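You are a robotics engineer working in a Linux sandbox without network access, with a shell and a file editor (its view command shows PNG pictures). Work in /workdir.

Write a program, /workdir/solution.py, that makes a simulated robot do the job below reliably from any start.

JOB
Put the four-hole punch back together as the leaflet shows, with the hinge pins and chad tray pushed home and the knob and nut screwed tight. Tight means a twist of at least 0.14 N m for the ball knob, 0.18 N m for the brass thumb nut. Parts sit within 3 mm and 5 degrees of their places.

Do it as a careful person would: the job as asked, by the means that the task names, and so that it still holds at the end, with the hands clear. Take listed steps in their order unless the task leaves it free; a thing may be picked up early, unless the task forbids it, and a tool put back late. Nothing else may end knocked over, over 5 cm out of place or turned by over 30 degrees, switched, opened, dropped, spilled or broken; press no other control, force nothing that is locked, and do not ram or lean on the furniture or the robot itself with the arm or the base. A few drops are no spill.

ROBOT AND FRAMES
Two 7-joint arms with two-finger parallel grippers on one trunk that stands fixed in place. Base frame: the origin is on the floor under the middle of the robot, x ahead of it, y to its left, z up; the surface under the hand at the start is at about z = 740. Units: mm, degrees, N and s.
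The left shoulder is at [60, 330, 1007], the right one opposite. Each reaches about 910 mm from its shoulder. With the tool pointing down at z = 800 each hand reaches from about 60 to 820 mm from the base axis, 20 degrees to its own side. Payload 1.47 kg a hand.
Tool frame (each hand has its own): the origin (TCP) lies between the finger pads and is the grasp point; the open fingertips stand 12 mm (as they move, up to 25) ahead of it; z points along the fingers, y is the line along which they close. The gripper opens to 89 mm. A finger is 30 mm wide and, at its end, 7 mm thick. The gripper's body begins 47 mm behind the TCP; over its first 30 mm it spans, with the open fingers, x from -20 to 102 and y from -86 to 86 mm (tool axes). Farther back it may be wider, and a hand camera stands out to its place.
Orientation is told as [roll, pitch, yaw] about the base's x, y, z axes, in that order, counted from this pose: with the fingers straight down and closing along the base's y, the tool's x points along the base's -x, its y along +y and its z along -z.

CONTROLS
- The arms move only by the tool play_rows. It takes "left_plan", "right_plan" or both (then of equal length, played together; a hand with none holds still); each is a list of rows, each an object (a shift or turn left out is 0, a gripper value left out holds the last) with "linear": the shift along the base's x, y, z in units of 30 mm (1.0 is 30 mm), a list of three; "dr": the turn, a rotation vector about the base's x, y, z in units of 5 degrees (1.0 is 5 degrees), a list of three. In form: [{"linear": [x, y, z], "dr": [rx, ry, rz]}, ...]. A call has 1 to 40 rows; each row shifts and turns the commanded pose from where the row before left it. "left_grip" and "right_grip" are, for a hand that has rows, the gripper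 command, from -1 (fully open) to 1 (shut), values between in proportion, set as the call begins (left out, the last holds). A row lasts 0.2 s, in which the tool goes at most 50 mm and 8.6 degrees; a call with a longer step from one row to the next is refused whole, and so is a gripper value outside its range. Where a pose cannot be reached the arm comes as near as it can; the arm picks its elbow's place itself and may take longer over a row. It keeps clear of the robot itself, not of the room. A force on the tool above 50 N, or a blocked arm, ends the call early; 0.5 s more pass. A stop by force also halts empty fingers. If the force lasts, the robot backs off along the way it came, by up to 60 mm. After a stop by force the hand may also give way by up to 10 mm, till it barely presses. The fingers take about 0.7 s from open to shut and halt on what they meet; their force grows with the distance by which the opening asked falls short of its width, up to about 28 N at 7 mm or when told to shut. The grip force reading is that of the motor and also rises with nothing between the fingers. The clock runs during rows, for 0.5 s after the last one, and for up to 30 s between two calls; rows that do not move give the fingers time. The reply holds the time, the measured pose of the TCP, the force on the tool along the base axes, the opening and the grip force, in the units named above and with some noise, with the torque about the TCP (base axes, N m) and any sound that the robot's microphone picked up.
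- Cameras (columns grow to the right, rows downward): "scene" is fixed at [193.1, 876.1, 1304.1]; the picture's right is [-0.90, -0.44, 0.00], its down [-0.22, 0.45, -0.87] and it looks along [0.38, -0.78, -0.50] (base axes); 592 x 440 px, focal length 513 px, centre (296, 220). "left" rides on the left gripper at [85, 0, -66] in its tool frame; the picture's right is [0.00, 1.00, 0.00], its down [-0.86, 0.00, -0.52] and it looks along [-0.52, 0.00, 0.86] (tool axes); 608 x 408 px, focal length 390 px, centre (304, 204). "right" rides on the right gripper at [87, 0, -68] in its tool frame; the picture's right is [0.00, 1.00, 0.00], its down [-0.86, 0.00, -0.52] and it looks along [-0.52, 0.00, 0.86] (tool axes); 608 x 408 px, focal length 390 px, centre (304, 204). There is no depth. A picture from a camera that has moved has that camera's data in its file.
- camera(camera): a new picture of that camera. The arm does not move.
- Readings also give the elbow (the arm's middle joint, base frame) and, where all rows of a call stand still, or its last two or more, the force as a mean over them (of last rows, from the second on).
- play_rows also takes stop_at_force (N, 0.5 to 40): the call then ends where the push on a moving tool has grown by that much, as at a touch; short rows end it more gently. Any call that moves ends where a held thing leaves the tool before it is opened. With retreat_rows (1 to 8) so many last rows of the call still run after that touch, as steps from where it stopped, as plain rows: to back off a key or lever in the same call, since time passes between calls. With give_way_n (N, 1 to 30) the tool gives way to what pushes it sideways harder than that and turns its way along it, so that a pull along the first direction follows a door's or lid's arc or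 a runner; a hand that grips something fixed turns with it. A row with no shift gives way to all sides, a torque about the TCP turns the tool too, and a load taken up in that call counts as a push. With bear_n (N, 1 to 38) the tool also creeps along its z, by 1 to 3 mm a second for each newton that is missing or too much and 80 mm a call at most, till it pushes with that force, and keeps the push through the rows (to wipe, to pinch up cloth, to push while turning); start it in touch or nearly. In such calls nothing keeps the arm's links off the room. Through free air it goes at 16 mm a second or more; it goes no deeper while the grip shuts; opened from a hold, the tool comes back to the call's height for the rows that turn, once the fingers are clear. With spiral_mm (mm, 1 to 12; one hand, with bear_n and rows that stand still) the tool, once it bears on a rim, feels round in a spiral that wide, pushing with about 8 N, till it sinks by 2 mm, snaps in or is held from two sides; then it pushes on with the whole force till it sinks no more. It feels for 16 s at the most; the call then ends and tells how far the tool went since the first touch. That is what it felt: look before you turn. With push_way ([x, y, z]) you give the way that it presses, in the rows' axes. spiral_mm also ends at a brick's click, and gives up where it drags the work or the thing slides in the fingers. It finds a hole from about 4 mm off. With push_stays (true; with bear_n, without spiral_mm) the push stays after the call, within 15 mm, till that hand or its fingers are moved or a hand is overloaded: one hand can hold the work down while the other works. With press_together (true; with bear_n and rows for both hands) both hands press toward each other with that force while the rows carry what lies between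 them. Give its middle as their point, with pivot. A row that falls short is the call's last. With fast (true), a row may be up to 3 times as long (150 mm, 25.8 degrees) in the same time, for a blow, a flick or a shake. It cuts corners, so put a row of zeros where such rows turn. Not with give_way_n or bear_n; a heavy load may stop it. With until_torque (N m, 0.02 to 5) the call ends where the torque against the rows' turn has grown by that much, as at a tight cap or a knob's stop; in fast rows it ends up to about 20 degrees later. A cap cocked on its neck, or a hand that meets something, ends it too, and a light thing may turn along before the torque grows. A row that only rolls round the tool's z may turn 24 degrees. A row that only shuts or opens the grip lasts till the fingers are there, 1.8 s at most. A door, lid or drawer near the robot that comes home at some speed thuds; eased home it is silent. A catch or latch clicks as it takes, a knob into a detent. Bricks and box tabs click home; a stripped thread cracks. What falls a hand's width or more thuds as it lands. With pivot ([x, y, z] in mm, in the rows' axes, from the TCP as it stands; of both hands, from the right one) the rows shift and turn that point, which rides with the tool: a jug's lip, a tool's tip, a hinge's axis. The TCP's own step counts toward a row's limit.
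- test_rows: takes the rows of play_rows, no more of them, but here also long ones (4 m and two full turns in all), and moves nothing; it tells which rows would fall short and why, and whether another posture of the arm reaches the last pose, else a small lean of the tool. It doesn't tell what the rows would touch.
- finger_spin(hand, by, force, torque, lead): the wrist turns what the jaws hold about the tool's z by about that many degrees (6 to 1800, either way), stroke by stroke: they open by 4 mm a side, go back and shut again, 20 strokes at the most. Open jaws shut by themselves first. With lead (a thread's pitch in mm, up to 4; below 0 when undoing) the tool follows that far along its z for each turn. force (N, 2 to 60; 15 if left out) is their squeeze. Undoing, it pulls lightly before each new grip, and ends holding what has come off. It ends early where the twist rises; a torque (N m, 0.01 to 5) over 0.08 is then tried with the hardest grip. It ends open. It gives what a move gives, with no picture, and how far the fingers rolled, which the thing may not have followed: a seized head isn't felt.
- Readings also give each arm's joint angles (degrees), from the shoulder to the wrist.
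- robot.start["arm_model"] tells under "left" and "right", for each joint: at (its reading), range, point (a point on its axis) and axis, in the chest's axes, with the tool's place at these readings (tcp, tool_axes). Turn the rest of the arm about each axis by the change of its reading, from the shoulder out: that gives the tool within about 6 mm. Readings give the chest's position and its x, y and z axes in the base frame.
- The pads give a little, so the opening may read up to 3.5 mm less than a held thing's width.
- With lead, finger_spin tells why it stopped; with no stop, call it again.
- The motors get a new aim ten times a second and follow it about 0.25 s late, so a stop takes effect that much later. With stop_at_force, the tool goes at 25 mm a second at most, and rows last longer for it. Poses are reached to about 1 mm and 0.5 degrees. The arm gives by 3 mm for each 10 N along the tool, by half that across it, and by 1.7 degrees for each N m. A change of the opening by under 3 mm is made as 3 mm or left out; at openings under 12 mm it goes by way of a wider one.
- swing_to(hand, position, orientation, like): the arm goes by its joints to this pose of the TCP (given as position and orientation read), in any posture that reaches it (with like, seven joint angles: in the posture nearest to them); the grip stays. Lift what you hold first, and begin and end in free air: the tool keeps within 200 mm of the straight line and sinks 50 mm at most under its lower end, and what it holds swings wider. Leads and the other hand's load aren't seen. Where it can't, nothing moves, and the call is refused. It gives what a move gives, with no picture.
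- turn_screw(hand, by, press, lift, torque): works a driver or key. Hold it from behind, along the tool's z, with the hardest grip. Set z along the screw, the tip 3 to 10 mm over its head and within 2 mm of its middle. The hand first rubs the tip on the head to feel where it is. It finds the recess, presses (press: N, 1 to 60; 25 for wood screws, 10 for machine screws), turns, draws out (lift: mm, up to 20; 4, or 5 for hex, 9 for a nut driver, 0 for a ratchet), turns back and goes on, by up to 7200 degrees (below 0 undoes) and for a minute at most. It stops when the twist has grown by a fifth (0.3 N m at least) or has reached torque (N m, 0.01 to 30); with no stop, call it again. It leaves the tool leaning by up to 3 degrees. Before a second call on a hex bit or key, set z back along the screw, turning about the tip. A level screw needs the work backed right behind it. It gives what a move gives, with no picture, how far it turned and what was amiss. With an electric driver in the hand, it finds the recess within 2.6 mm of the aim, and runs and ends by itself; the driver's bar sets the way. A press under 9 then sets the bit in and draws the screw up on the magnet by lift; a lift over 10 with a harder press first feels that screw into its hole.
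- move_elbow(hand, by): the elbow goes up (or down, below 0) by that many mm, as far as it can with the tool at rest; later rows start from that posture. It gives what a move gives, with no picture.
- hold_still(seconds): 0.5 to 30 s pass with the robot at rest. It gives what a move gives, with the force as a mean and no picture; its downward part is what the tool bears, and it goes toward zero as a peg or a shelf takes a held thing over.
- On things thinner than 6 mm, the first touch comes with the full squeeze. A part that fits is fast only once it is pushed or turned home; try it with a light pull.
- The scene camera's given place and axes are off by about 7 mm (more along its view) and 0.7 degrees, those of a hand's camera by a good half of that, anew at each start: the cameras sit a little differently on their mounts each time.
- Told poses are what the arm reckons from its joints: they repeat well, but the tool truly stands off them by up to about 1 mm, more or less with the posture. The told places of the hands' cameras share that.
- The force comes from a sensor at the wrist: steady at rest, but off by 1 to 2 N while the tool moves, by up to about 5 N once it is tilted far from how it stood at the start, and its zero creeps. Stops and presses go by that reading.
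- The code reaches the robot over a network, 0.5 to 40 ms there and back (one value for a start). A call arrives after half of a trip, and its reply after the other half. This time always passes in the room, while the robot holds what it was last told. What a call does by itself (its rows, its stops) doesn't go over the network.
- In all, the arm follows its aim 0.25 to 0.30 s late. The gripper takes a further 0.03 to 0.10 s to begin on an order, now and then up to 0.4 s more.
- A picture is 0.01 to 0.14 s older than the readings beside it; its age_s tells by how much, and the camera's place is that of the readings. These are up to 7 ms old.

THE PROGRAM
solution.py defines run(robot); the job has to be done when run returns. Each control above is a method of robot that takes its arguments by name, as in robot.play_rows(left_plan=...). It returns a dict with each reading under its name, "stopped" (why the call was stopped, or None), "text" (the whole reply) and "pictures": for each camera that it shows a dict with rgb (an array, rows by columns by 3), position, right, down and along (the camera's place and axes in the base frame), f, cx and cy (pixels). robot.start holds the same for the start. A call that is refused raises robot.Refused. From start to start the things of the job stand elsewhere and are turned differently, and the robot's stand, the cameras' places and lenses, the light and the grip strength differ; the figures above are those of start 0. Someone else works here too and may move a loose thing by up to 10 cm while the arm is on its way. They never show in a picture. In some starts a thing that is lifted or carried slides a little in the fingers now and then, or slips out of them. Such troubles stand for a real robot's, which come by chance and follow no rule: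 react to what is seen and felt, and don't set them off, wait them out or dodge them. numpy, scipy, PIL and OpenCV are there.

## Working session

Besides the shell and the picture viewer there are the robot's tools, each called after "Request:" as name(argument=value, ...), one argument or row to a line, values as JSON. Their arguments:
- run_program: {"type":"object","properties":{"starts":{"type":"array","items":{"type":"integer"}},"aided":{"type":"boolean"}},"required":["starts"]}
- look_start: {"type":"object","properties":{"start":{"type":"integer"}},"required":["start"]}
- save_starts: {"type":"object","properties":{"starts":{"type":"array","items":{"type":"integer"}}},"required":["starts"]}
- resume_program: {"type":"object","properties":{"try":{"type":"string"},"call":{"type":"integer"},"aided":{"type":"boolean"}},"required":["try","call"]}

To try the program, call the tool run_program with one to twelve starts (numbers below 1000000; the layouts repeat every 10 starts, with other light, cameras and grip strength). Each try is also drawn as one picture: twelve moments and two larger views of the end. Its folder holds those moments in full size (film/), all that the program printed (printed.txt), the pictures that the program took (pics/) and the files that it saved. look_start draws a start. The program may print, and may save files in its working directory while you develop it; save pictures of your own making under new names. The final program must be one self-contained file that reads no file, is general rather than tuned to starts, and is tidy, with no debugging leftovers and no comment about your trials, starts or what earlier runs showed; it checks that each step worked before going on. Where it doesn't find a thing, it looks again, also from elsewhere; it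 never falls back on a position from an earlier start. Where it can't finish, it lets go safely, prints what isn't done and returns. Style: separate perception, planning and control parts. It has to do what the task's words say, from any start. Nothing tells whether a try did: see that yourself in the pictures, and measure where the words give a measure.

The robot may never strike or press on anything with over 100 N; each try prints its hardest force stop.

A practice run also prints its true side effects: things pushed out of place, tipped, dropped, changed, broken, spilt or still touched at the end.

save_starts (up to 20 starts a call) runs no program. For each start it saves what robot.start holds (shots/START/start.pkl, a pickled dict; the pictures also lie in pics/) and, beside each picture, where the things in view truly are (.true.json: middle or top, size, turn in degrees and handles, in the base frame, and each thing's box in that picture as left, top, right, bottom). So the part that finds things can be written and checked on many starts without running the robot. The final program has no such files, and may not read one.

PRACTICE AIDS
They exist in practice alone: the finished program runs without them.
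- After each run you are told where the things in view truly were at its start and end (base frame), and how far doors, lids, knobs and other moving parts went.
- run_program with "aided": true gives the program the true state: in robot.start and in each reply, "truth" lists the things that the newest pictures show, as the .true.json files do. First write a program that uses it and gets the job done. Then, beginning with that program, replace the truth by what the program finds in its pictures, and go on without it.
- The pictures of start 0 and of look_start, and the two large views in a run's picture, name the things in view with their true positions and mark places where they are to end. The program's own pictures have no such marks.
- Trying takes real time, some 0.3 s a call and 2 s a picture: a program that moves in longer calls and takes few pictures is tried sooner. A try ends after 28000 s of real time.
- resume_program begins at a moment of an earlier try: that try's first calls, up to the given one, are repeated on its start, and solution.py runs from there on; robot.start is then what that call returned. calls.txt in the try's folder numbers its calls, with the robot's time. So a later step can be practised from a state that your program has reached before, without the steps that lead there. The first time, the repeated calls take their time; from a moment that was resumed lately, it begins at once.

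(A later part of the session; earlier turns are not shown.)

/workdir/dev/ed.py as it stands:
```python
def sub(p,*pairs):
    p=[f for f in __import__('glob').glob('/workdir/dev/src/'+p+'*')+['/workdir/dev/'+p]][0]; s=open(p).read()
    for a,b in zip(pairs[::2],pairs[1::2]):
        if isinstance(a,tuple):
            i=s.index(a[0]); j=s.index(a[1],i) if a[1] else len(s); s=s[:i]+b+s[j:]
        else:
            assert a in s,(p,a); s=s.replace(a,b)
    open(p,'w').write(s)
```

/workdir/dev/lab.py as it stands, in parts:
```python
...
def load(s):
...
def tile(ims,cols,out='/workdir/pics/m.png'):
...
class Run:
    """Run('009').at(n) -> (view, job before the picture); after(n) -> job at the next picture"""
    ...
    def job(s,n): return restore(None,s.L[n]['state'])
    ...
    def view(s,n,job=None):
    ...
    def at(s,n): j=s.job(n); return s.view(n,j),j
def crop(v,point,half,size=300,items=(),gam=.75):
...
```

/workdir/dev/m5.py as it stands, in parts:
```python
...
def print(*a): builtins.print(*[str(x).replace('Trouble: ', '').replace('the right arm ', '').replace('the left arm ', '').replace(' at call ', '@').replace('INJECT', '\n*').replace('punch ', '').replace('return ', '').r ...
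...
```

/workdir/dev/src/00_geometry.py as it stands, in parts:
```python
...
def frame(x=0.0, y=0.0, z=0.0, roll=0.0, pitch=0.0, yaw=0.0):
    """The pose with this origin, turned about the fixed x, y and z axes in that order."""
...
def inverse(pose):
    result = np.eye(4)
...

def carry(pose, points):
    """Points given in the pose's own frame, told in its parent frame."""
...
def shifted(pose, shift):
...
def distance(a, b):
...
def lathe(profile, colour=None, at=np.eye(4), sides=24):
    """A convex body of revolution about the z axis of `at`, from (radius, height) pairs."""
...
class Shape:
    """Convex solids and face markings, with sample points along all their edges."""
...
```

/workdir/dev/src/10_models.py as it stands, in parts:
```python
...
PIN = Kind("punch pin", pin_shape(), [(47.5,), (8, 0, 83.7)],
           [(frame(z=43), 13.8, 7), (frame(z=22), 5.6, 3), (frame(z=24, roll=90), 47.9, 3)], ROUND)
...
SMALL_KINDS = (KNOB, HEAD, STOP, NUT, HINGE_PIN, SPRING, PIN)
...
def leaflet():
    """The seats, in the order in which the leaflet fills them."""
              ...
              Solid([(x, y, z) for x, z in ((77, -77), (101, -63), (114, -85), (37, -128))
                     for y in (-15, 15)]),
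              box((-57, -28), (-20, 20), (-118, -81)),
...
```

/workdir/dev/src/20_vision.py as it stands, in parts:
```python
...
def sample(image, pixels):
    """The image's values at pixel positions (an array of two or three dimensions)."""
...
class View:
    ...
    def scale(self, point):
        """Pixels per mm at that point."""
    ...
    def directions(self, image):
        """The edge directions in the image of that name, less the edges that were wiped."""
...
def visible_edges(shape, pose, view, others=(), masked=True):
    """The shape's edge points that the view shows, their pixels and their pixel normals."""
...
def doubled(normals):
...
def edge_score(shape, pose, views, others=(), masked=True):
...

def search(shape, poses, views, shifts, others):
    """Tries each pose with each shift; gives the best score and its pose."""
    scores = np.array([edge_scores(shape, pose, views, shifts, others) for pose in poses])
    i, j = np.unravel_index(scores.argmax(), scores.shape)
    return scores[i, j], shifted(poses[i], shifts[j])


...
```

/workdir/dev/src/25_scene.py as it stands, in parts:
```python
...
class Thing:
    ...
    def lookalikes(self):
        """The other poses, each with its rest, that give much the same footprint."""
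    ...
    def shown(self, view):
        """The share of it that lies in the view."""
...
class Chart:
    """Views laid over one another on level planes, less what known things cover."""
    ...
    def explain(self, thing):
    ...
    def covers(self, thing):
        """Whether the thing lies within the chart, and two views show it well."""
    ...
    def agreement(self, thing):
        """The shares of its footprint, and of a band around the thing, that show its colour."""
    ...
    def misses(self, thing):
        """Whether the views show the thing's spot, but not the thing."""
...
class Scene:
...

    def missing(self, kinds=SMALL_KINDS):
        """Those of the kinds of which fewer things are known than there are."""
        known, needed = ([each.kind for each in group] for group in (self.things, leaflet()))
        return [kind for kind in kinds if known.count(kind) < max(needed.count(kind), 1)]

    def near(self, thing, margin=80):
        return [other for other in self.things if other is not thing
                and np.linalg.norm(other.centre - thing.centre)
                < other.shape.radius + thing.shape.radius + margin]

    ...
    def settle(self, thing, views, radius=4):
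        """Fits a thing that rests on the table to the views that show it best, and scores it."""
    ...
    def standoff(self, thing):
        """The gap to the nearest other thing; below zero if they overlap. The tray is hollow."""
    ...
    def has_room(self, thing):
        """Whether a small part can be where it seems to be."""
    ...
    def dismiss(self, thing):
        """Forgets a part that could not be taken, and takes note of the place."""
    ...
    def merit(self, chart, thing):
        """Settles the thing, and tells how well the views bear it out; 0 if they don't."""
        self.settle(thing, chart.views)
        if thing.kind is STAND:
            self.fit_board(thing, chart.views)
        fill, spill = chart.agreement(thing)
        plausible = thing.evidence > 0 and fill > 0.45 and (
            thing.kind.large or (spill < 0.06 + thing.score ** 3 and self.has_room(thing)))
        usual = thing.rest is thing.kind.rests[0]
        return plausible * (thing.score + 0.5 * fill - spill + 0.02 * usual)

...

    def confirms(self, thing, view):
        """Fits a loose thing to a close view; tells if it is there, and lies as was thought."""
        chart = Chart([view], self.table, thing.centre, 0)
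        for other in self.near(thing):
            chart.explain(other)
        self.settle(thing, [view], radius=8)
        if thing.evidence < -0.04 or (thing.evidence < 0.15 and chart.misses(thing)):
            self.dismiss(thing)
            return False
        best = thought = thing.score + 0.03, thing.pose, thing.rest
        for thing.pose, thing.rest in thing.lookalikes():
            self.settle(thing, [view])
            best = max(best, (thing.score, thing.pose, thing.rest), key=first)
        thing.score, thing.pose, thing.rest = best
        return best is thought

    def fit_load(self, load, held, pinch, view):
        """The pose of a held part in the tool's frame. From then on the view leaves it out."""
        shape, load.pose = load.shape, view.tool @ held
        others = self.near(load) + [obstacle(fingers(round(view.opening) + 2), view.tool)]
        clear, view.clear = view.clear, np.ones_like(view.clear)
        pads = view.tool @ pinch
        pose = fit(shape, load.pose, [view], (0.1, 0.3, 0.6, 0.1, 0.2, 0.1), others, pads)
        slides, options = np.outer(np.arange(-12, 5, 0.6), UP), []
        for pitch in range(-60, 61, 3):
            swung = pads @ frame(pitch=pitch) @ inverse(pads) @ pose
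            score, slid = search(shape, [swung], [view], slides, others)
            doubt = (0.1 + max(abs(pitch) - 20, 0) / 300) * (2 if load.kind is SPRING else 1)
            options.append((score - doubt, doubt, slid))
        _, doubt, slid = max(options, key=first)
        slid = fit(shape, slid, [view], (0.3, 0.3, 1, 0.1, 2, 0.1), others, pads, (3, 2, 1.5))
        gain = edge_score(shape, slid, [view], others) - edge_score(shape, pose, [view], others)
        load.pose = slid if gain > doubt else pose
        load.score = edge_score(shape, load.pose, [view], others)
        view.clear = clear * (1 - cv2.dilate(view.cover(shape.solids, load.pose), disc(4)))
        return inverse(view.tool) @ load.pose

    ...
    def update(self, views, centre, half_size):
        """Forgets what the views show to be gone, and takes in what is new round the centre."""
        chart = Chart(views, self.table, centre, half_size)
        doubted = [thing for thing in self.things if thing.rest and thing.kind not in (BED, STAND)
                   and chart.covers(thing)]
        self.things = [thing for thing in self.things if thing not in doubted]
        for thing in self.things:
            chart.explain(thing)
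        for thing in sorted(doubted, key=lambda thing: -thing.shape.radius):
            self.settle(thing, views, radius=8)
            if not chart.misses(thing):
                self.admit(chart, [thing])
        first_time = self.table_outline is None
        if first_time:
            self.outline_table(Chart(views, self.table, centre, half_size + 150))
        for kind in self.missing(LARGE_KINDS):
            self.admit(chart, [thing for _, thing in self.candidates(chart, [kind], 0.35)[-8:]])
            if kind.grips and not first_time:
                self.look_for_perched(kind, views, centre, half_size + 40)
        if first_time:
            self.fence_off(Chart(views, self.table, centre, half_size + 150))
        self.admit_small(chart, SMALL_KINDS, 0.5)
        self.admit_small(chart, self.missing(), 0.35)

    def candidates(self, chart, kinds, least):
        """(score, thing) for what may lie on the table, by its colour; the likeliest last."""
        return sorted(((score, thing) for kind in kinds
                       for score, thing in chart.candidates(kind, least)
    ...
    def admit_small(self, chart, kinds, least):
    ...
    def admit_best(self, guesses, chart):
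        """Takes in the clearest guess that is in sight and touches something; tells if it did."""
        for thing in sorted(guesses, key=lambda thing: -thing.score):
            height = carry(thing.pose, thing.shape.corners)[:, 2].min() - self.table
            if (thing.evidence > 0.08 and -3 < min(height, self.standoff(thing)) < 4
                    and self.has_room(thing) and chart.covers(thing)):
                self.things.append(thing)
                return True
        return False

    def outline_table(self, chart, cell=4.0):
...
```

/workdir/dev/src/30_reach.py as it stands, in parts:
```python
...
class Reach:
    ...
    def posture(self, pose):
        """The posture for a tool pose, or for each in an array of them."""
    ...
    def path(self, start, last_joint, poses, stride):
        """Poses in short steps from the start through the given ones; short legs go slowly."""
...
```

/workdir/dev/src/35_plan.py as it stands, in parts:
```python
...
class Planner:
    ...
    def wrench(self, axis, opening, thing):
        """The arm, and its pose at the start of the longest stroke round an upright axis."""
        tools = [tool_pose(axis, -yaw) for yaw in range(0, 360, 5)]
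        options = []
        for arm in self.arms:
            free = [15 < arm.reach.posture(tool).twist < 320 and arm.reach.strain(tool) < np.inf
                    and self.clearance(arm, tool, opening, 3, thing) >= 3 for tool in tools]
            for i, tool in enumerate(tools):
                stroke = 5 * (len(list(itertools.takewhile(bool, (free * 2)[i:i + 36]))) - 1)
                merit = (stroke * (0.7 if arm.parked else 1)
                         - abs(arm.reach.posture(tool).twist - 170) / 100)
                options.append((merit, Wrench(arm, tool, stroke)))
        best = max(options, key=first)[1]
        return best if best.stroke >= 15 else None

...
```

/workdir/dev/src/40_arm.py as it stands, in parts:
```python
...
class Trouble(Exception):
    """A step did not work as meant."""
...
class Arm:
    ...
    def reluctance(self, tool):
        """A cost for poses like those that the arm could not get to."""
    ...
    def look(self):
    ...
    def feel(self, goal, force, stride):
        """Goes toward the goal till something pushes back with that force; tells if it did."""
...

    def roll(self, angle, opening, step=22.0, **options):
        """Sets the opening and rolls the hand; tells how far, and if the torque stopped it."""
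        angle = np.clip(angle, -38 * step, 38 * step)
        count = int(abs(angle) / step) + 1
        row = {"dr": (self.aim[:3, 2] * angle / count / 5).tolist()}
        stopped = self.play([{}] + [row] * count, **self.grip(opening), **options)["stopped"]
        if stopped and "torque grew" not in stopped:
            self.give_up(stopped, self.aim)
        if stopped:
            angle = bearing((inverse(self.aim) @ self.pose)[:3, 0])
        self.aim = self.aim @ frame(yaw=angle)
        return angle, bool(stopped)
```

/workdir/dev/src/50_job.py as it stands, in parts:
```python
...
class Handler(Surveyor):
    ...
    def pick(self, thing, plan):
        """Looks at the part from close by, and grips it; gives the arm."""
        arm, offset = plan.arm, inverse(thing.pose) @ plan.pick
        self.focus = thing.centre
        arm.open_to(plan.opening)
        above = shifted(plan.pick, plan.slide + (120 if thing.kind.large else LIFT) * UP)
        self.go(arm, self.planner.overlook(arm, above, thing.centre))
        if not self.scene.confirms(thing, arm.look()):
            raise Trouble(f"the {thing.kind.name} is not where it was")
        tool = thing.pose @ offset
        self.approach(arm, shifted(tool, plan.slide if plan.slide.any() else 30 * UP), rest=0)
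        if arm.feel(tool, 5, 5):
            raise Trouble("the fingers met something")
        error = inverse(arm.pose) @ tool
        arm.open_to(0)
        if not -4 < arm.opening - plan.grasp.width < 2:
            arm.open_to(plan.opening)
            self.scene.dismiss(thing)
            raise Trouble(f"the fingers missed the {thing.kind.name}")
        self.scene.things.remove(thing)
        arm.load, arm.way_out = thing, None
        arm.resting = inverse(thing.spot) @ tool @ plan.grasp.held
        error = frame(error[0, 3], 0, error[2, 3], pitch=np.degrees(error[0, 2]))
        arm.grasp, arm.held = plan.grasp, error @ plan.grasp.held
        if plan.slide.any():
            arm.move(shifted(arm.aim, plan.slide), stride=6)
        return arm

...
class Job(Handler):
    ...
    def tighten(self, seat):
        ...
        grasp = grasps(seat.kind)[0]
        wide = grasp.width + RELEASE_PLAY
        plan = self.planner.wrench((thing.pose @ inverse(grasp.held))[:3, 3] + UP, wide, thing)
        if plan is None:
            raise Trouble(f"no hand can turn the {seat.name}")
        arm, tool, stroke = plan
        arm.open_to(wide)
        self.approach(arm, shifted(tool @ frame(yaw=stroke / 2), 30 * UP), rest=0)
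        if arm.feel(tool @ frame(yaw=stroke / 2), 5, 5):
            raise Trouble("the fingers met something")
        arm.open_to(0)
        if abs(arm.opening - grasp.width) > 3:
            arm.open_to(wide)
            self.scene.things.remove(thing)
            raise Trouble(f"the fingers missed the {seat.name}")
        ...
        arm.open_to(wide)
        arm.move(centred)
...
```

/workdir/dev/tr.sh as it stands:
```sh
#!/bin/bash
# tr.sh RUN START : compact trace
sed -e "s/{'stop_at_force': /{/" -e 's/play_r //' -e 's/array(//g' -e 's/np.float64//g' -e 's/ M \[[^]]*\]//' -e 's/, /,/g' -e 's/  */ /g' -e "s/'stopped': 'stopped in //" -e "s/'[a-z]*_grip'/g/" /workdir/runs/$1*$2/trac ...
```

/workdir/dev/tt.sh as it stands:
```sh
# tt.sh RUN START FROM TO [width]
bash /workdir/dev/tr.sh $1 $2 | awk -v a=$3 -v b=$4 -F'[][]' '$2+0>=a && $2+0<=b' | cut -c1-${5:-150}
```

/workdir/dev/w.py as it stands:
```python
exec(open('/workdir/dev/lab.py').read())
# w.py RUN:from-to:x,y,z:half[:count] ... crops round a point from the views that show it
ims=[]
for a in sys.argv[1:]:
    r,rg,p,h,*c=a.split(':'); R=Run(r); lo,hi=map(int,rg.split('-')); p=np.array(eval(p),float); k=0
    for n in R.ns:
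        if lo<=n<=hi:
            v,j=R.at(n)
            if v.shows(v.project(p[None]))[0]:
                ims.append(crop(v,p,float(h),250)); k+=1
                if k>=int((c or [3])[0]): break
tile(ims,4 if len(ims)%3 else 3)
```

```bash
cd /workdir/dev; sh tt.sh 033 114 300 366 150 | grep -v "^\[[0-9]*\] [0-9.]* [rl] [0-9]* [\[{]" ; sh tt.sh 033 114 436 512 150 | grep -v "^\[[0-9]*\] [0-9.]* [rlms]"; cat ../runs/033_start114/printed.txt | tail -12; python w.py 033_start114:373-373:390,690,745:70 033_start114:392-392:473,711,745:70 033_start114:418-418:474,665,745:70 033_start114:404-410:474,665,745:150:1
```

```text
[304] 477.4 swing_ l 0 {'hand': 'left','position': [330.0,480.0,1050.0],'orientation': [0.0,0.0,60.0],'like': [60,-28,-30,122,-14,82,-143]} [329.6,479
[305] TROUBLE
[305] ===== recover 305
[306] shortfall return spring 2 [1.5 0.58]
[316] update 5s bed(615,48)0/0.62 stan(792,17)0/0.73 tray(402,-293)0/0.60 plat(440,311)0/0.70 rack(639,333)0/0.80 pin(386,78)0/0.54 nut(515,-248)0/0.7
[316] ===== punch pin 2
[316] stopover 13s None
[320] pick punch pin [531.98 -35.4 764.43] left 4.8 [ 0. 0. -15.] [ 0. 0. -15.71] [ 0. 0. 60.92]
[324] confirms punch pin [0.32 0.11 0. 0. 0. 0. ] 0.42 True
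[332] held [-0.06 0.43 -0.42] [-0.06 -0.05 0. ] 0.36
[335] held [-0.07 0.37 -0.14] [-0.12 -0.08 0. ] 0.4
[335] refit [ 0.32 0.18 -0.18 0. 0. -0.07] 0.63
[335] insert [608.93 8.11 831.34] [ -0.19 0.03 -15.67]
[340] ===== punch pin 3
[340] stopover 6s None
[344] pick punch pin [614.69 485.06 764.43] left 4.8 [ 0. 0. 30.] [ 0. 0. -0.93] [ 0. 0. 60.92]
[348] confirms punch pin [ 0.09 -0.14 0. 0. 0. 0. ] 0.48 True
[356] held [-0.05 0.5 -0.19] [-0.1 -0.06 0. ] 0.44
[359] held [ 0.03 0.09 -0.13] [-0.1 0.02 0. ] 0.47
[359] refit [-0.29 -0.18 0.17 0. 0. 0.03] 0.63
[359] insert [609.97 88.08 831.55] [-0.2 0.14 -0.72]
[364] ===== punch pin 4
[364] stopover 8s None
[444] look_for punch pin False [(0.12,[475.0,630.0,726.0],0,27),(0.12,[475.0,630.0,726.0],0,27)]
[453] look_for punch pin False [(0.14,[519.0,629.0,726.0],0,25),(0.13,[519.0,629.0,726.0],0,25)]
[465] update 1s bed(615,48)0/0.63 stan(792,17)0/0.73 tray(402,-293)0/0.60 plat(440,311)0/0.70 rack(639,333)0/0.80 pin(386,78)0/0.54 nut(515,-248)0/0.7
[465] look_for punch pin False [(0.01,[706.0,179.0,746.0],1,0),(-0.03,[603.0,61.0,764.0],0,0)]
[476] look_for punch pin True [(0.18,[606.0,66.0,791.0],1,93),(0.17,[606.0,65.0,791.0],1,95)]
[476] ===== punch pin 4
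[476] stopover 19s 1
[476] pick punch pin [605.84 65.52 790.82] left 32.5 [ -4.12 -41.31 49.79] [ 0. 56.3 90. ] [-25.14 0. 6.12]
[480] confirms punch pin [-0.44 -2.81 0.09 -4.43 -0.06 -7.29] 0.43 True
[489] held [-0.05 -0.04 -1.23] [ 0.03 -0.01 -0.02] 0.37
[500] pick punch pin [400. -99.79 745.71] right 13.7 [ -0. 53.7 -90. ] [ 0. -30. -0.84] [ 8. 0. 55.16]
[504] confirms punch pin [-0.11 0.59 1.03 0.68 -0. 0.08] 0.53 True
[512] held [-0.04 0.31 0.3 ] [-0.03 -0.06 0.02] 0.39
 at call 305
Trouble: the punch pin is not where it was.
 at call 373
Trouble: the fingers missed the punch pin.
 at call 397
Trouble: the fingers missed the punch pin.
 at call 423
Trouble: the thumb nut is not where it was.
 at call 705
Trouble: the left arm stopped in row 3 (left hand): the held thing left the tool; the commanded pose is now the measured one.
 at call 748
left []
```

View /workdir/pics/m.png

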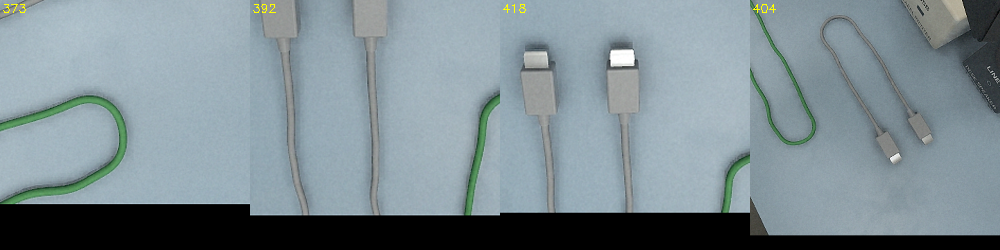

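```bash
cd /workdir/dev; cat > t35.py <<'E'
exec(open("lab.py").read())
for d in sorted(glob.glob('../runs/03[0-3]*')+glob.glob('../runs/02[6-9]*')):
    try: R=Run(os.path.basename(d))
    except Exception as e: continue
    seen={}
    for n in R.ns[8::3]:
        try: j=R.job(n)
        except Exception as e: break
        if not j.scene: continue
        for t in j.scene.things:
            if t.rest and not t.kind.large:
                p=carry(inverse(j.scene.bed.pose),t.centre)
                if abs(p[1])>470 or (t.kind is PIN and t.rest is PIN.rests[1]): seen.setdefault((t.kind.name[-9:],t.kind.rests.index(t.rest),int(round(p[0],-1)),int(round(p[1],-1))),(n,round(t.score,2)))
    print(os.path.basename(d),seen)
E
python t35.py 2>&1 | cut -c1-420
```

```text
026_start70 {('punch pin', 0, 80, 470): (53, 0.67), ('rn spring', 0, 30, 500): (53, 0.68)}
026_start73 {('rn spring', 0, -40, 490): (51, 0.66)}
026_start76 {}
026_start77 {('punch pin', 0, -20, 500): (52, 0.65)}
026_start78 {('punch pin', 0, 30, 480): (53, 0.64), ('punch pin', 0, -40, 490): (53, 0.65), ('punch pin', 1, 100, 230): (53, 0.38)}
027_start70 {('punch pin', 0, 80, 470): (79, 0.66), ('rn spring', 0, 30, 500): (79, 0.66)}
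027_start71 {('punch pin', 0, -80, 500): (81, 0.63), ('punch pin', 0, -90, 500): (261, 0.63)}
027_start74 {}
027_start75 {('punch pin', 0, -20, 500): (80, 0.64), ('punch pin', 0, -10, 500): (113, 0.64)}
027_start76 {}
027_start79 {('rn spring', 0, 90, 500): (78, 0.64)}
028_start81 {('punch pin', 0, -90, 500): (78, 0.64)}
028_start82 {('punch pin', 0, -20, 510): (84, 0.65), ('punch pin', 0, -160, 490): (84, 0.67), ('rn spring', 0, 160, 500): (84, 0.68), ('punch pin', 1, -50, -410): (84, 0.28)}
028_start83 {('rn spring', 0, -40, 490): (79, 0.67), ('rn spring', 0, -40, 480): (98, 0.67)}
028_start84 {('punch pin', 1, 60, -150): (277, 0.22), ('punch pin', 1, 200, 220): (477, 0.38)}
029_start85 {}
029_start87 {}
030_start85 {('punch pin', 0, -20, 500): (86, 0.65), ('punch pin', 1, -40, -230): (891, 0.43), ('punch pin', 1, -170, -120): (991, 0.59), ('punch pin', 1, 60, -140): (1159, 0.24), ('punch pin', 1, -180, 630): (1234, 0.39), ('punch pin', 1, -180, 670): (1263, 0.23), ('punch pin', 1, -180, 680): (1303, 0.29), ('punch pin', 1, -130, 640): (1312, 0.35), ('punch pin', 1, 70, -130): (1486, 0.24), ('punch pin', 1, -110, 140
030_start87 {('punch pin', 0, -20, 500): (85, 0.63), ('punch pin', 1, -230, -180): (186, 0.26), ('punch pin', 1, -140, 30): (235, 0.43), ('punch pin', 1, -160, 0): (605, 0.46), ('punch pin', 1, -140, 40): (747, 0.5), ('punch pin', 1, -200, -10): (872, 0.23), ('punch pin', 1, -110, -100): (1137, 0.28), ('punch pin', 1, -120, 50): (1137, 0.26)}
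031_start90 {('punch pin', 0, 80, 470): (81, 0.65), ('rn spring', 0, 30, 500): (81, 0.68)}
031_start91 {('punch pin', 0, -90, 500): (79, 0.57), ('punch pin', 0, -80, 500): (121, 0.57)}
031_start92 {('rn spring', 0, 160, 500): (81, 0.68), ('punch pin', 0, -20, 510): (81, 0.66), ('punch pin', 0, -160, 490): (81, 0.67), ('punch pin', 1, -50, -410): (81, 0.28), ('punch pin', 1, 30, -380): (81, 0.29), ('punch pin', 0, -20, 500): (180, 0.66), ('punch pin', 1, 30, -370): (371, 0.02), ('punch pin', 1, 60, 130): (744, 0.23), ('punch pin', 1, 60, 0): (744, 0.24), ('punch pin', 1, 60, 40): (744, 0.23)}
031_start93 {('rn spring', 0, -40, 490): (81, 0.69), ('rn spring', 0, -30, 490): (93, 0.69)}
031_start94 {}
032_start102 {('rn spring', 0, 160, 500): (81, 0.67), ('punch pin', 0, -20, 510): (81, 0.67), ('punch pin', 0, -160, 490): (81, 0.68), ('punch pin', 0, -20, 500): (93, 0.67), ('punch pin', 1, -90, -120): (317, 0.47)}
032_start105 {('punch pin', 0, -20, 500): (81, 0.68), ('punch pin', 1, 100, -170): (574, 0.22)}
032_start108 {('punch pin', 0, 30, 480): (79, 0.61), ('punch pin', 0, -40, 490): (79, 0.66), ('punch pin', 1, 100, 230): (79, 0.42), ('punch pin', 1, -150, -20): (436, 0.23), ('punch pin', 1, -180, 20): (446, 0.37), ('punch pin', 1, -170, 20): (523, 0.32)}
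032_start109 {('rn spring', 0, 90, 500): (79, 0.63), ('punch pin', 1, -90, 400): (323, 0.43), ('punch pin', 1, -40, 330): (387, 0.42)}
033_start110 {('punch pin', 0, 80, 470): (81, 0.67), ('rn spring', 0, 30, 500): (81, 0.66)}
033_start112 {('rn spring', 0, 160, 500): (81, 0.64), ('punch pin', 0, -20, 510): (81, 0.67), ('punch pin', 0, -160, 490): (81, 0.71)}
033_start114 {('punch pin', 1, -230, 640): (80, 0.43), ('punch pin', 1, -140, 720): (404, 0.23), ('punch pin', 1, -140, 620): (414, 0.37)}
033_start115 {('punch pin', 0, -20, 500): (81, 0.63)}
033_start116 {}
033_start117 {('punch pin', 0, -20, 500): (82, 0.64)}
033_start118 {('punch pin', 0, -40, 490): (80, 0.66), ('punch pin', 0, 30, 490): (80, 0.62), ('punch pin', 1, 100, 230): (80, 0.37), ('punch pin', 0, 30, 480): (206, 0.62)}
033_start119 {('rn spring', 0, 90, 500): (82, 0.63), ('punch pin', 1, 90, -10): (303, 0.23), ('punch pin', 1, 90, 360): (376, 0.39), ('punch pin', 1, 90, 350): (406, 0.39), ('punch pin', 1, -220, 160): (471, 0.3)}
```

```bash
cd /workdir/dev; cat > t36.py <<'E'
exec(open("lab.py").read())
out=[]
for d in sorted(glob.glob('../runs/03[0-3]*')+glob.glob('../runs/02[6-9]*')):
    try: R=Run(os.path.basename(d))
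    except Exception as e: continue
    seen=[]; first_n=None
    for k,n in enumerate(R.ns):
        try: j=R.job(n)
        except Exception as e: continue
        if not j.scene or j.scene.table_outline is None: continue
        if first_n is None: first_n=n
        for t in j.scene.things:
            if t.kind is PIN and t.rest is PIN.rests[1] and all(np.linalg.norm(t.centre-c)>12 for c in seen):
                seen.append(t.centre)
                vs=[R.view(m,j) for m in (R.ns[:k] if n==first_n else R.ns[k-3:k])]
                vs=[v for v in vs if t.shown(v)>.6]; vs.sort(key=lambda v:-t.shown(v)*v.scale(t.centre))
                out.append((os.path.basename(d),n,[v.n for v in vs[:4]],t.pose,t.score))
pickle.dump(out,open('lying.pkl','wb'))
ims=[]
for i,(r,n,ns,pose,s) in enumerate(out):
    R=Run(r); j=R.job(n)
    if not ns: continue
    v=R.view(ns[0],j); v.n=f'{i} {s:.2f}'; ims.append(crop(v,carry(pose,PIN.shape.centre),45,125))
tile(ims,9); print(len(out))
E
python t36.py
```

```text
45
```

View /workdir/pics/m.png

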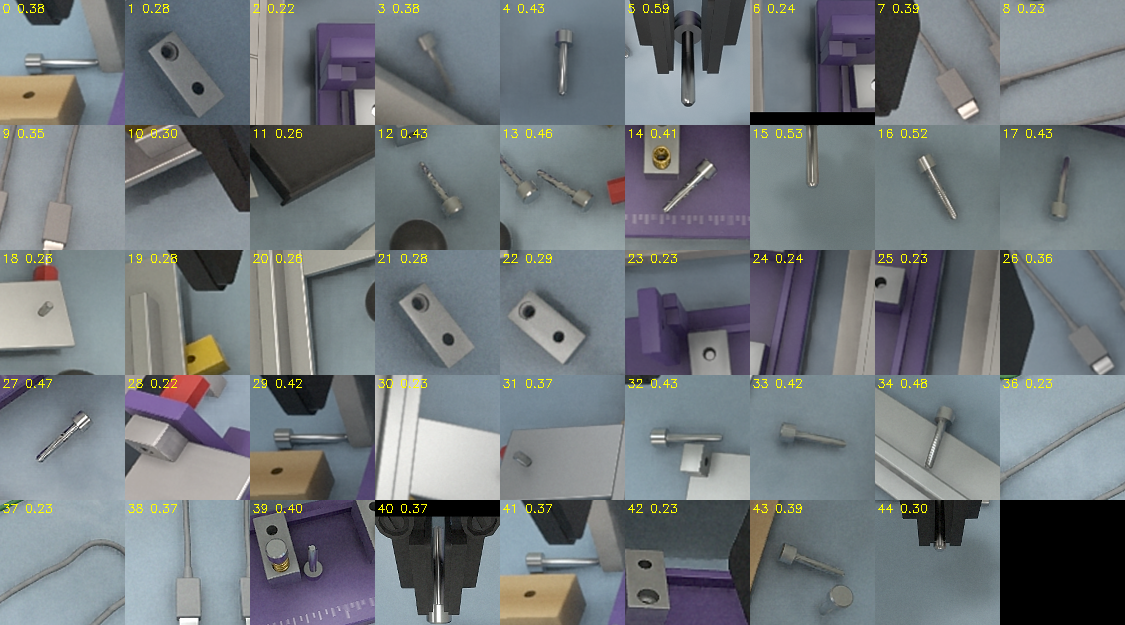

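```bash
cd /workdir/dev; cat > t37.py <<'E'
exec(open("lab.py").read())
out=pickle.load(open('lying.pkl','rb')); true={0,3,4,12,13,14,16,17,27,29,32,33,34,39,41,43}
G=Shape([lathe([(2,-24),(2,-4)],"steel",sides=16)],step=1.5)
for i,(r,n,ns,pose,s) in enumerate(out):
    if i in (5,15,40,44) or not ns: continue
    R=Run(r); j=R.job(n); vs=[R.view(m,j) for m in ns]
    t=min(j.scene.things,key=lambda t:distance(t.pose,pose)); o=j.scene.near(t)
    ch=Chart(vs,j.scene.table,t.centre,0)
    for x in o: ch.explain(x)
    if s>.3: print(i,i in true,r,len(vs),round(s,2),'ghost',round(edge_score(G,pose,vs,o),2),'shifted',round(edge_score(PIN.shape,shifted(pose,-15*pose[:3,2]*[1,1,0]),vs,o),2),ch.agreement(t))
E
python t37.py
```

```text
0 True 026_start78 4 0.38 ghost 0.18 shifted 0.03 [0.8  0.07]
3 True 028_start84 3 0.38 ghost 0.02 shifted 0.09 [0.72 0.05]
4 True 030_start85 3 0.43 ghost 0.04 shifted 0.05 [0.92 0.04]
7 False 030_start85 3 0.39 ghost 0.27 shifted 0.18 [0.78 0.22]
9 False 030_start85 3 0.35 ghost 0.16 shifted 0.22 [0.82 0.2 ]
12 True 030_start87 3 0.43 ghost -0.04 shifted 0.11 [0.85 0.01]
13 True 030_start87 3 0.46 ghost 0.05 shifted 0.11 [0.88 0.01]
14 True 030_start87 3 0.41 ghost -0.04 shifted 0.05 [0. 0.]
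16 True 030_start87 3 0.52 ghost 0.04 shifted 0.08 [0.91 0.  ]
17 True 030_start87 3 0.43 ghost -0.05 shifted 0.08 [0.76 0.02]
26 False 031_start92 3 0.36 ghost 0.36 shifted 0.2 [0.59 0.21]
27 True 032_start102 3 0.47 ghost 0.02 shifted 0.08 [0.87 0.02]
29 True 032_start108 4 0.42 ghost -0.03 shifted 0.06 [0.84 0.04]
31 False 032_start108 2 0.37 ghost 0.0 shifted 0.3 [0.88 0.05]
32 True 032_start109 3 0.43 ghost 0.02 shifted 0.07 [0.86 0.01]
33 True 032_start109 3 0.42 ghost -0.01 shifted 0.12 [0.79 0.06]
34 True 032_start109 3 0.48 ghost 0.05 shifted 0.17 [0.92 0.05]
38 False 033_start114 3 0.37 ghost 0.16 shifted 0.23 [0.85 0.21]
39 True 033_start114 3 0.4 ghost 0.14 shifted 0.35 [0. 0.]
41 True 033_start118 4 0.37 ghost 0.13 shifted 0.07 [0.83 0.02]
43 True 033_start119 3 0.39 ghost -0.01 shifted 0.08 [0.71 0.11]
```

```bash
cd /workdir/dev; head -30 src/00_geometry.py; cat > /tmp/e.py <<'E'
from ed import sub
sub('20','''def search(shape, poses''','''def support(shape, pose, view, others):
    """The length of the shape's edges that show in the view, less a part of those that don't.

    Edges that lie on one another in the picture count once.
    """
    _, pixels, normals = visible_edges(shape, pose, view, others)
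    if not len(pixels):
        return 0.0
    image = view.directions("matte" if shape is PIN.shape else "channels")
    agreement = sample(image, pixels + np.arange(-2, 3)[:, None, None] * normals) * doubled(normals)
    apart = np.linalg.norm(pixels - pixels[:, None], axis=2) / view.scale(pose[:3, 3])
    return (agreement.sum(2).max(0) - 0.35) @ (3 / np.exp(-apart ** 2 / 2.9).sum(1))


def search(shape, poses''')
sub('25',('    def missing(self','    def near(self'),'''    def surplus(self, kind):
        """How many more things of the kind are known than there are."""
        known, needed = ([each.kind for each in group] for group in (self.things, leaflet()))
        return known.count(kind) - max(needed.count(kind), 1)

    def missing(self, kinds=SMALL_KINDS):
        return [kind for kind in kinds if self.surplus(kind) < 0]

''',
'''        plausible = thing.evidence > 0 and fill > 0.45 and (''','''        plausible = thing.evidence > 0 and thing.score > 0.31 and fill > 0.45 and (''',
('    def confirms(self','    def fit_load'),'''    def chart_of(self, thing, views):
        """A chart in which all but the thing is explained."""
        chart = Chart(views, self.table, thing.centre, 0)
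        for other in self.near(thing):
            chart.explain(other)
        return chart

    def confirms(self, thing, view):
        """Fits a loose thing to a close view; tells if it is there, and lies as was thought."""
        def reading(bonus):
            return (support(thing.shape, thing.pose, view, self.near(thing)) + bonus,
                    thing.score, thing.pose, thing.rest)

        self.settle(thing, [view], radius=8)
        if thing.evidence < (0.15 if self.chart_of(thing, [view]).misses(thing) else -0.04):
            self.dismiss(thing)
            return False
        best = thought = reading(6)
        for thing.pose, thing.rest in thing.lookalikes():
            self.settle(thing, [view])
            best = max(best, reading(0), key=first)
        _, thing.score, thing.pose, thing.rest = best
        return best is thought

''',
'''        self.admit_small(chart, self.missing(), 0.35)
''','''        self.admit_small(chart, self.missing(), 0.35)
        for thing in sorted(self.things, key=lambda thing: thing.score):
            if thing.rest and self.surplus(thing.kind) > 0:
                self.things.remove(thing)
''',
'''            if (thing.evidence > 0.08 and -3 < min(height, self.standoff(thing)) < 4
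                    and self.has_room(thing) and chart.covers(thing)):
                self.things.append(thing)
                return True
        return False
''','''            if (thing.evidence > 0.09 and -3 < min(height, self.standoff(thing)) < 4
                    and self.has_room(thing) and chart.covers(thing)
                    and not self.belongs_to_other(thing, chart.views)):
                self.things.append(thing)
                return True
        return False

    def belongs_to_other(self, thing, views):
        """Whether its colour goes on beyond it, though no known thing is near."""
        return self.standoff(thing) >= 5 and self.chart_of(thing, views).agreement(thing)[1] > 0.16
''')
sub('10','''                     for y in (-15, 15)]),''','''                     for y in (-23, 23)]),''')
sub('50','''        if not self.scene.confirms(thing, arm.look()):
            raise Trouble(f"the {thing.kind.name} is not where it was")
''','''        if not self.scene.confirms(thing, arm.look()):
            if thing in self.scene.things:
                arm.setbacks.append(plan.pick)
            raise Trouble(f"the {thing.kind.name} does not lie as it did")
''','''        if arm.feel(tool, 5, 5):
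            raise Trouble("the fingers met something")
        error =''','''        arm.reach_for(tool)
        error =''','''        if arm.feel(tool @ frame(yaw=stroke / 2), 5, 5):
            raise Trouble("the fingers met something")
''','''        arm.reach_for(tool @ frame(yaw=stroke / 2))
''')
sub('40','''    def roll(self''','''    def reach_for(self, tool):
        """Brings the open fingers round a part, with care."""
        if self.feel(tool, 5, 5):
            self.setbacks.append(tool)
            raise Trouble(f"the {self.name} hand met something")

    def roll(self''')
sub('35','''                merit = (stroke * (0.7 if arm.parked else 1)
                         - abs(arm.reach.posture(tool).twist - 170) / 100)
''','''                cost = 1 + 0.4 * arm.parked + arm.reluctance(tool @ frame(yaw=stroke / 2))
                merit = stroke / cost - abs(arm.reach.posture(tool).twist - 170) / 100
''')
E
PYTHONPATH=. python /tmp/e.py; sh tt.sh 033 118 385 445 150 | cut -c1-150 | sed 's/ j \[.*el [0-9.]*//'
```

```text
"""Reassembles the four-hole punch with two arms and their hand cameras.

The file has five parts:
  geometry    poses and convex solids
  models      the shapes of the parts, of the things around them and of the gripper
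  perception  fits those shapes to the edges and colours in the pictures
  planning    chooses hands, grasps and viewpoints that are in reach and clear
  control     moves the arms, and carries out and checks the steps of the leaflet

Lengths are in mm and angles in degrees. A pose is a 4 x 4 matrix.
"""
import contextlib
import itertools
from collections import namedtuple
from functools import cached_property, lru_cache

import cv2
import numpy as np
from scipy.sparse.csgraph import dijkstra
from scipy.spatial import ConvexHull
from scipy.spatial.transform import Rotation

# ======================================================================================
# Geometry
# ======================================================================================

UP = np.array([0.0, 0.0, 1.0])


def frame(x=0.0, y=0.0, z=0.0, roll=0.0, pitch=0.0, yaw=0.0):
[385] 608.5 l 5 [607.6,36.0,884.6] [0.0,-0.3,92.2] F [-4.0,-1.8,-2.7] w 16.3 24.9 
[386] held [ 0. -0.04 0.09] [-0.01 0.02 0. ] 0.05
[386] refit [ 0.52 2.23 -1.38 0. 0. 0.23] 0.68
[386] insert [605.52 38.13 850.37] [-0.01 -0.11 92.61]
[387] 609.9 l 2 [606.1,37.7,879.0] [-0.3,0.0,92.6] F [-3.7,-1.6,-2.3] w 16.0 25.0 
[388] 615.1 l 29 {6} [605.3,34.5,853.9] [-0.4,-0.8,93.3] F [-3.3,-0.5,-2.2] w 15.2 25.2 {row 24 (left hand): touch'}
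[389] 616.0 l 2 [605.1,34.6,856.8] [-0.4,-0.7,93.3] F [-3.3,-0.8,-2.9] w 15.2 25.3 
[390] 618.1 l 14 {6} [604.9,33.8,855.1] [0.0,-0.6,93.3] F [-3.2,-0.8,-1.6] w 15.2 25.1 {row 8 (left hand): touch'}
[391] 619.0 l 2 [605.1,38.7,857.6] [-0.1,0.0,93.1] F [-3.5,-1.9,-1.8] w 15.6 25.4 
[392] 621.2 l 14 {6} [604.8,36.9,854.1] [-0.2,-0.9,93.8] F [-3.1,-0.5,-2.1] w 15.2 25.1 {row 8 (left hand): touch'}
[393] 622.1 l 2 [604.6,36.9,856.3] [-0.2,-0.7,93.8] F [-3.3,-0.7,-3.0] w 15.2 25.0 
[394] 624.1 l 14 {6} [604.2,36.5,854.7] [-0.2,-0.7,93.8] F [-4.2,-1.2,-1.2] w 14.8 25.0 {row 7 (left hand): touch'}
[395] 625.0 l 2 [605.6,36.9,856.8] [0.1,-0.4,93.2] F [-3.9,-1.4,-2.5] w 15.2 24.7 
[396] 627.1 l 14 {6} [605.5,36.3,853.9] [-0.3,-0.9,93.2] F [-2.7,-1.0,-2.0] w 15.2 24.7 {row 8 (left hand): touch'}
[397] 628.1 l 2 [606.1,37.0,856.9] [-0.3,-0.1,93.0] F [-3.5,-2.1,-2.6] w 15.6 24.6 
[398] 630.1 l 14 {6} [606.3,36.7,854.0] [-0.5,-0.7,93.2] F [-2.9,-0.7,-2.0] w 15.2 24.9 {row 8 (left hand): touch'}
[399] 631.7 l 5 [607.5,38.4,883.4] [0.1,-0.4,92.9] F [-3.1,0.5,-3.5] w 15.2 24.5 
[401] 633.3 l 5 [607.8,34.6,886.7] [0.1,-0.6,92.2] F [-3.0,-0.6,-0.5] w 15.2 25.4 
[402] held [0.01 0.07 0.55] [-0.01 -0.02 0.01] 0.05
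[402] refit [-0. 0.31 -0.19 0. 0. 0.01] 0.67
[402] insert [605.57 38.45 850.73] [-0.02 -0.09 92.62]
[403] 634.6 l 2 [605.4,37.3,879.9] [-0.3,0.2,92.2] F [-2.8,-1.9,0.0] w 15.2 25.1 
[404] 639.2 l 29 {6} [605.6,34.7,858.0] [-0.4,-0.1,93.0] F [-2.5,-0.4,-1.7] w 14.8 24.8 {row 21 (left hand): touch'}
[405] 640.2 l 2 [604.9,34.9,860.5] [-0.4,0.0,92.9] F [-2.7,-1.2,-2.2] w 14.8 24.8 
[406] 642.2 l 16 {6} [605.0,34.8,858.0] [-0.7,-0.3,93.1] F [-2.3,-1.2,-2.1] w 14.8 25.2 {row 8 (left hand): touch'}
[407] 643.2 l 2 [603.8,37.6,861.4] [-0.6,0.1,92.7] F [-3.3,-2.3,-1.8] w 14.8 25.3 
[408] 645.3 l 17 {6} [603.9,36.5,857.5] [-0.5,-0.6,93.4] F [-2.5,-0.6,-1.8] w 14.8 24.3 {row 8 (left hand): touch'}
[409] 646.3 l 2 [604.0,36.9,860.1] [-0.5,-0.5,93.4] F [-2.7,-2.1,-2.0] w 14.4 24.8 
[410] 648.4 l 16 {6} [603.7,36.4,858.1] [-0.2,-0.6,93.5] F [-3.5,-1.4,-1.3] w 14.4 24.8 {row 8 (left hand): touch'}
[411] 649.4 l 2 [605.6,37.9,860.7] [-0.2,-0.3,93.1] F [-3.3,-2.2,-1.6] w 14.8 24.8 
[412] 651.3 l 16 {6} [605.9,37.8,857.8] [-0.2,-0.5,93.1] F [-2.4,-1.1,-1.5] w 14.8 25.0 {row 7 (left hand): touch'}
[413] 652.7 l 4 [607.4,38.6,883.6] [0.1,-0.5,92.8] F [-2.8,0.9,-2.5] w 14.8 24.8 
[415] 654.3 l 5 [607.4,34.7,887.3] [-0.3,-0.3,92.4] F [-2.9,-1.3,-0.5] w 14.8 24.8 
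[416] held [-0. -0.01 0.83] [ 0.01 0.03 -0.06] 0.04
[416] refit [ 0.05 0.04 -0.02 0. 0. 0.02] 0.67
[416] insert [605.6 38.51 851.54] [-0.02 -0.12 92.59]
[417] 655.6 l 2 [605.0,39.3,879.5] [0.0,0.5,92.5] F [-2.4,-1.9,-0.4] w 14.8 25.3 
[418] 660.2 l 29 {6} [604.7,38.1,858.7] [0.0,-0.1,92.8] F [-3.2,-2.2,-0.5] w 14.8 25.2 {row 20 (left hand): touch'}
[419] 661.1 l 2 [605.7,37.7,860.4] [0.1,-0.1,92.5] F [-2.9,0.7,-2.0] w 14.8 24.8 
[420] 663.1 l 15 {6} [605.5,36.4,858.0] [0.2,-0.3,93.0] F [-3.1,-0.1,-1.0] w 14.4 24.9 {row 7 (left hand): touch'}
[421] 664.0 l 2 [605.2,36.3,860.2] [0.1,0.1,92.7] F [-2.7,0.7,-2.1] w 14.8 24.9 
[422] 665.9 l 16 {6} [605.0,35.7,858.3] [0.2,-0.2,92.9] F [-3.1,-1.1,-0.5] w 14.4 25.1 {row 7 (left hand): touch'}
[423] 666.9 l 2 [604.8,35.8,860.6] [-0.3,0.0,92.7] F [-2.8,-0.5,-1.9] w 14.4 24.8 
[424] 668.9 l 16 {6} [604.2,35.4,858.3] [0.0,-0.3,92.8] F [-2.7,-1.2,-1.1] w 14.4 25.3 {row 7 (left hand): touch'}
[425] 670.2 l 4 [607.3,38.3,883.5] [0.2,-0.2,92.5] F [-2.5,0.8,-2.2] w 14.8 25.2 
[425] TROUBLE
[425] ===== recover 425
[426] 671.9 l 3 [607.1,38.5,907.9] [0.3,0.0,92.4] F [-3.0,1.3,-3.0] w 14.1 25.1 
[428] 676.2 l 22 [382.3,182.2,842.4] [-0.2,0.4,14.5] F [-0.3,0.6,0.0] w 0.0 20.2 {row 19 (left hand): the held thing left
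[428] TROUBLE
[428] ===== recover 428
[430] 679.0 l 10 [375.6,183.8,981.2] [0.0,19.9,-15.0] F [0.4,0.7,-0.7] w 0.0 20.0 
[431] 680.3 l 1 {g: -1.0} [375.5,183.9,981.1] [0.0,20.0,-15.1] F [0.5,1.0,-0.7] w 88.3 0.0 
[434] 682.7 l 8 [296.0,158.8,963.3] [0.0,0.0,15.0] F [0.6,0.2,-0.2] w 88.3 0.1 
[437] 685.8 l 12 [382.9,112.4,970.8] [0.1,5.4,89.9] F [0.0,0.6,-0.4] w 88.3 0.0 
[438] update 4s bed(603,38)0/0.54 stan(788,22)0/0.72 tray(389,-263)0/0.65 rack(621,332)0/0.80 nut(509,9)0/0.80 pin(401,23)0/0.50 pin(469,-163)0/0.47 k
[438] ===== lever plate
[439] 691.0 r 1 {g: 0.37} [329.7,-479.7,1049.2] [-0.1,-0.1,-59.9] F [0.7,-0.1,-0.2] w 27.6 0.0 
[441] 693.7 l 10 [330.2,480.4,1049.2] [0.1,0.1,60.0] F [0.6,0.1,-0.5] w 88.3 0.1 
[443] 697.7 r 17 [643.2,-14.5,882.8] [-0.1,-0.1,-87.3] F [0.5,-0.5,0.1] w 27.6 0.1 
[444] pick lever plate [449.51 234.04 750.89] right 4.5 [ 0. 0. -142.47] [ 0. 0. -87.35] [ 0. 32.1 31.88]
[445] 698.5 r 1 {g: 0.37} [643.1,-14.6,882.5] [-0.2,-0.1,-87.3] F [0.6,-0.4,0.1] w 27.6 0.0 
```

```bash
cd /workdir/dev; sh tt.sh 033 118 370 385 190 | sed 's/ j \[.*el [0-9.]*//'; cat > t38.py <<'E'
exec(open("lab.py").read())
R=Run('033_start118'); ims=[]
ns=[n for n in R.ns if 372<=n<=386]; print(ns)
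for n in ns:
    v,j=R.at(n); ims.append(cv2.resize(v.rgb[::-1,::-1],None,fx=.6,fy=.6,interpolation=cv2.INTER_AREA))
    print([ (t['centre'],t['yaw'],t['size']) for t in v.truth if 'lever' in t['name']])
tile(ims,3)
E
python t38.py
```

```text
[370] 591.7 l 11 [638.6,95.2,884.7] [0.0,0.0,92.5] F [0.1,0.0,-0.4] w 27.6 0.1 
[371] pick lever plate [397.29 261.45 750.89] left 4.2 [ 0. 0. 71.06] [ 0. 0. 92.39] [ -0. -32.1 31.88]
[372] 592.5 l 1 {g: 0.37} [638.6,95.2,884.6] [0.0,0.0,92.4] F [0.1,0.1,-0.6] w 27.6 0.1 
[374] 595.2 l 10 [408.1,292.5,892.0] [0.0,-0.1,71.0] F [0.4,0.2,-0.3] w 27.6 0.0 
[375] confirms lever plate [0.29 0.42 0. 0. 0. 0.02] 0.78 True
[377] 597.3 l 7 [422.7,253.0,801.8] [0.0,-0.1,71.0] F [0.4,0.3,0.1] w 27.6 0.1 
[378] 599.3 l 7 {5} [422.4,252.8,771.7] [0.0,-0.1,71.0] F [0.4,-0.2,0.0] w 27.6 0.1 
[379] 600.2 l 1 {g: 1.0} [422.1,253.0,771.5] [0.0,-0.1,71.1] F [-0.7,0.6,-0.2] w 12.0 25.4 
[380] 601.4 l 3 [422.4,253.1,796.6] [0.0,0.1,71.1] F [0.3,0.1,-3.5] w 12.0 24.4 
[382] 606.6 l 22 [606.2,34.2,895.9] [0.3,-0.2,93.4] F [-4.6,-1.3,-2.6] w 15.6 24.9 
[383] held [-0. -0.37 0.05] [ 0. -0.01 -0.01] 0.03
[385] 608.5 l 5 [607.6,36.0,884.6] [0.0,-0.3,92.2] F [-4.0,-1.8,-2.7] w 16.3 24.9 
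[375, 383, 386]
[([397.0, 261.0, 751.0], -109.0, [280.0, 136.0, 23.0])]
[([561.0, 117.0, 861.0], -77.0, [280.0, 136.0, 23.0])]
[([561.0, 119.0, 847.0], -76.0, [280.0, 136.0, 23.0])]
```

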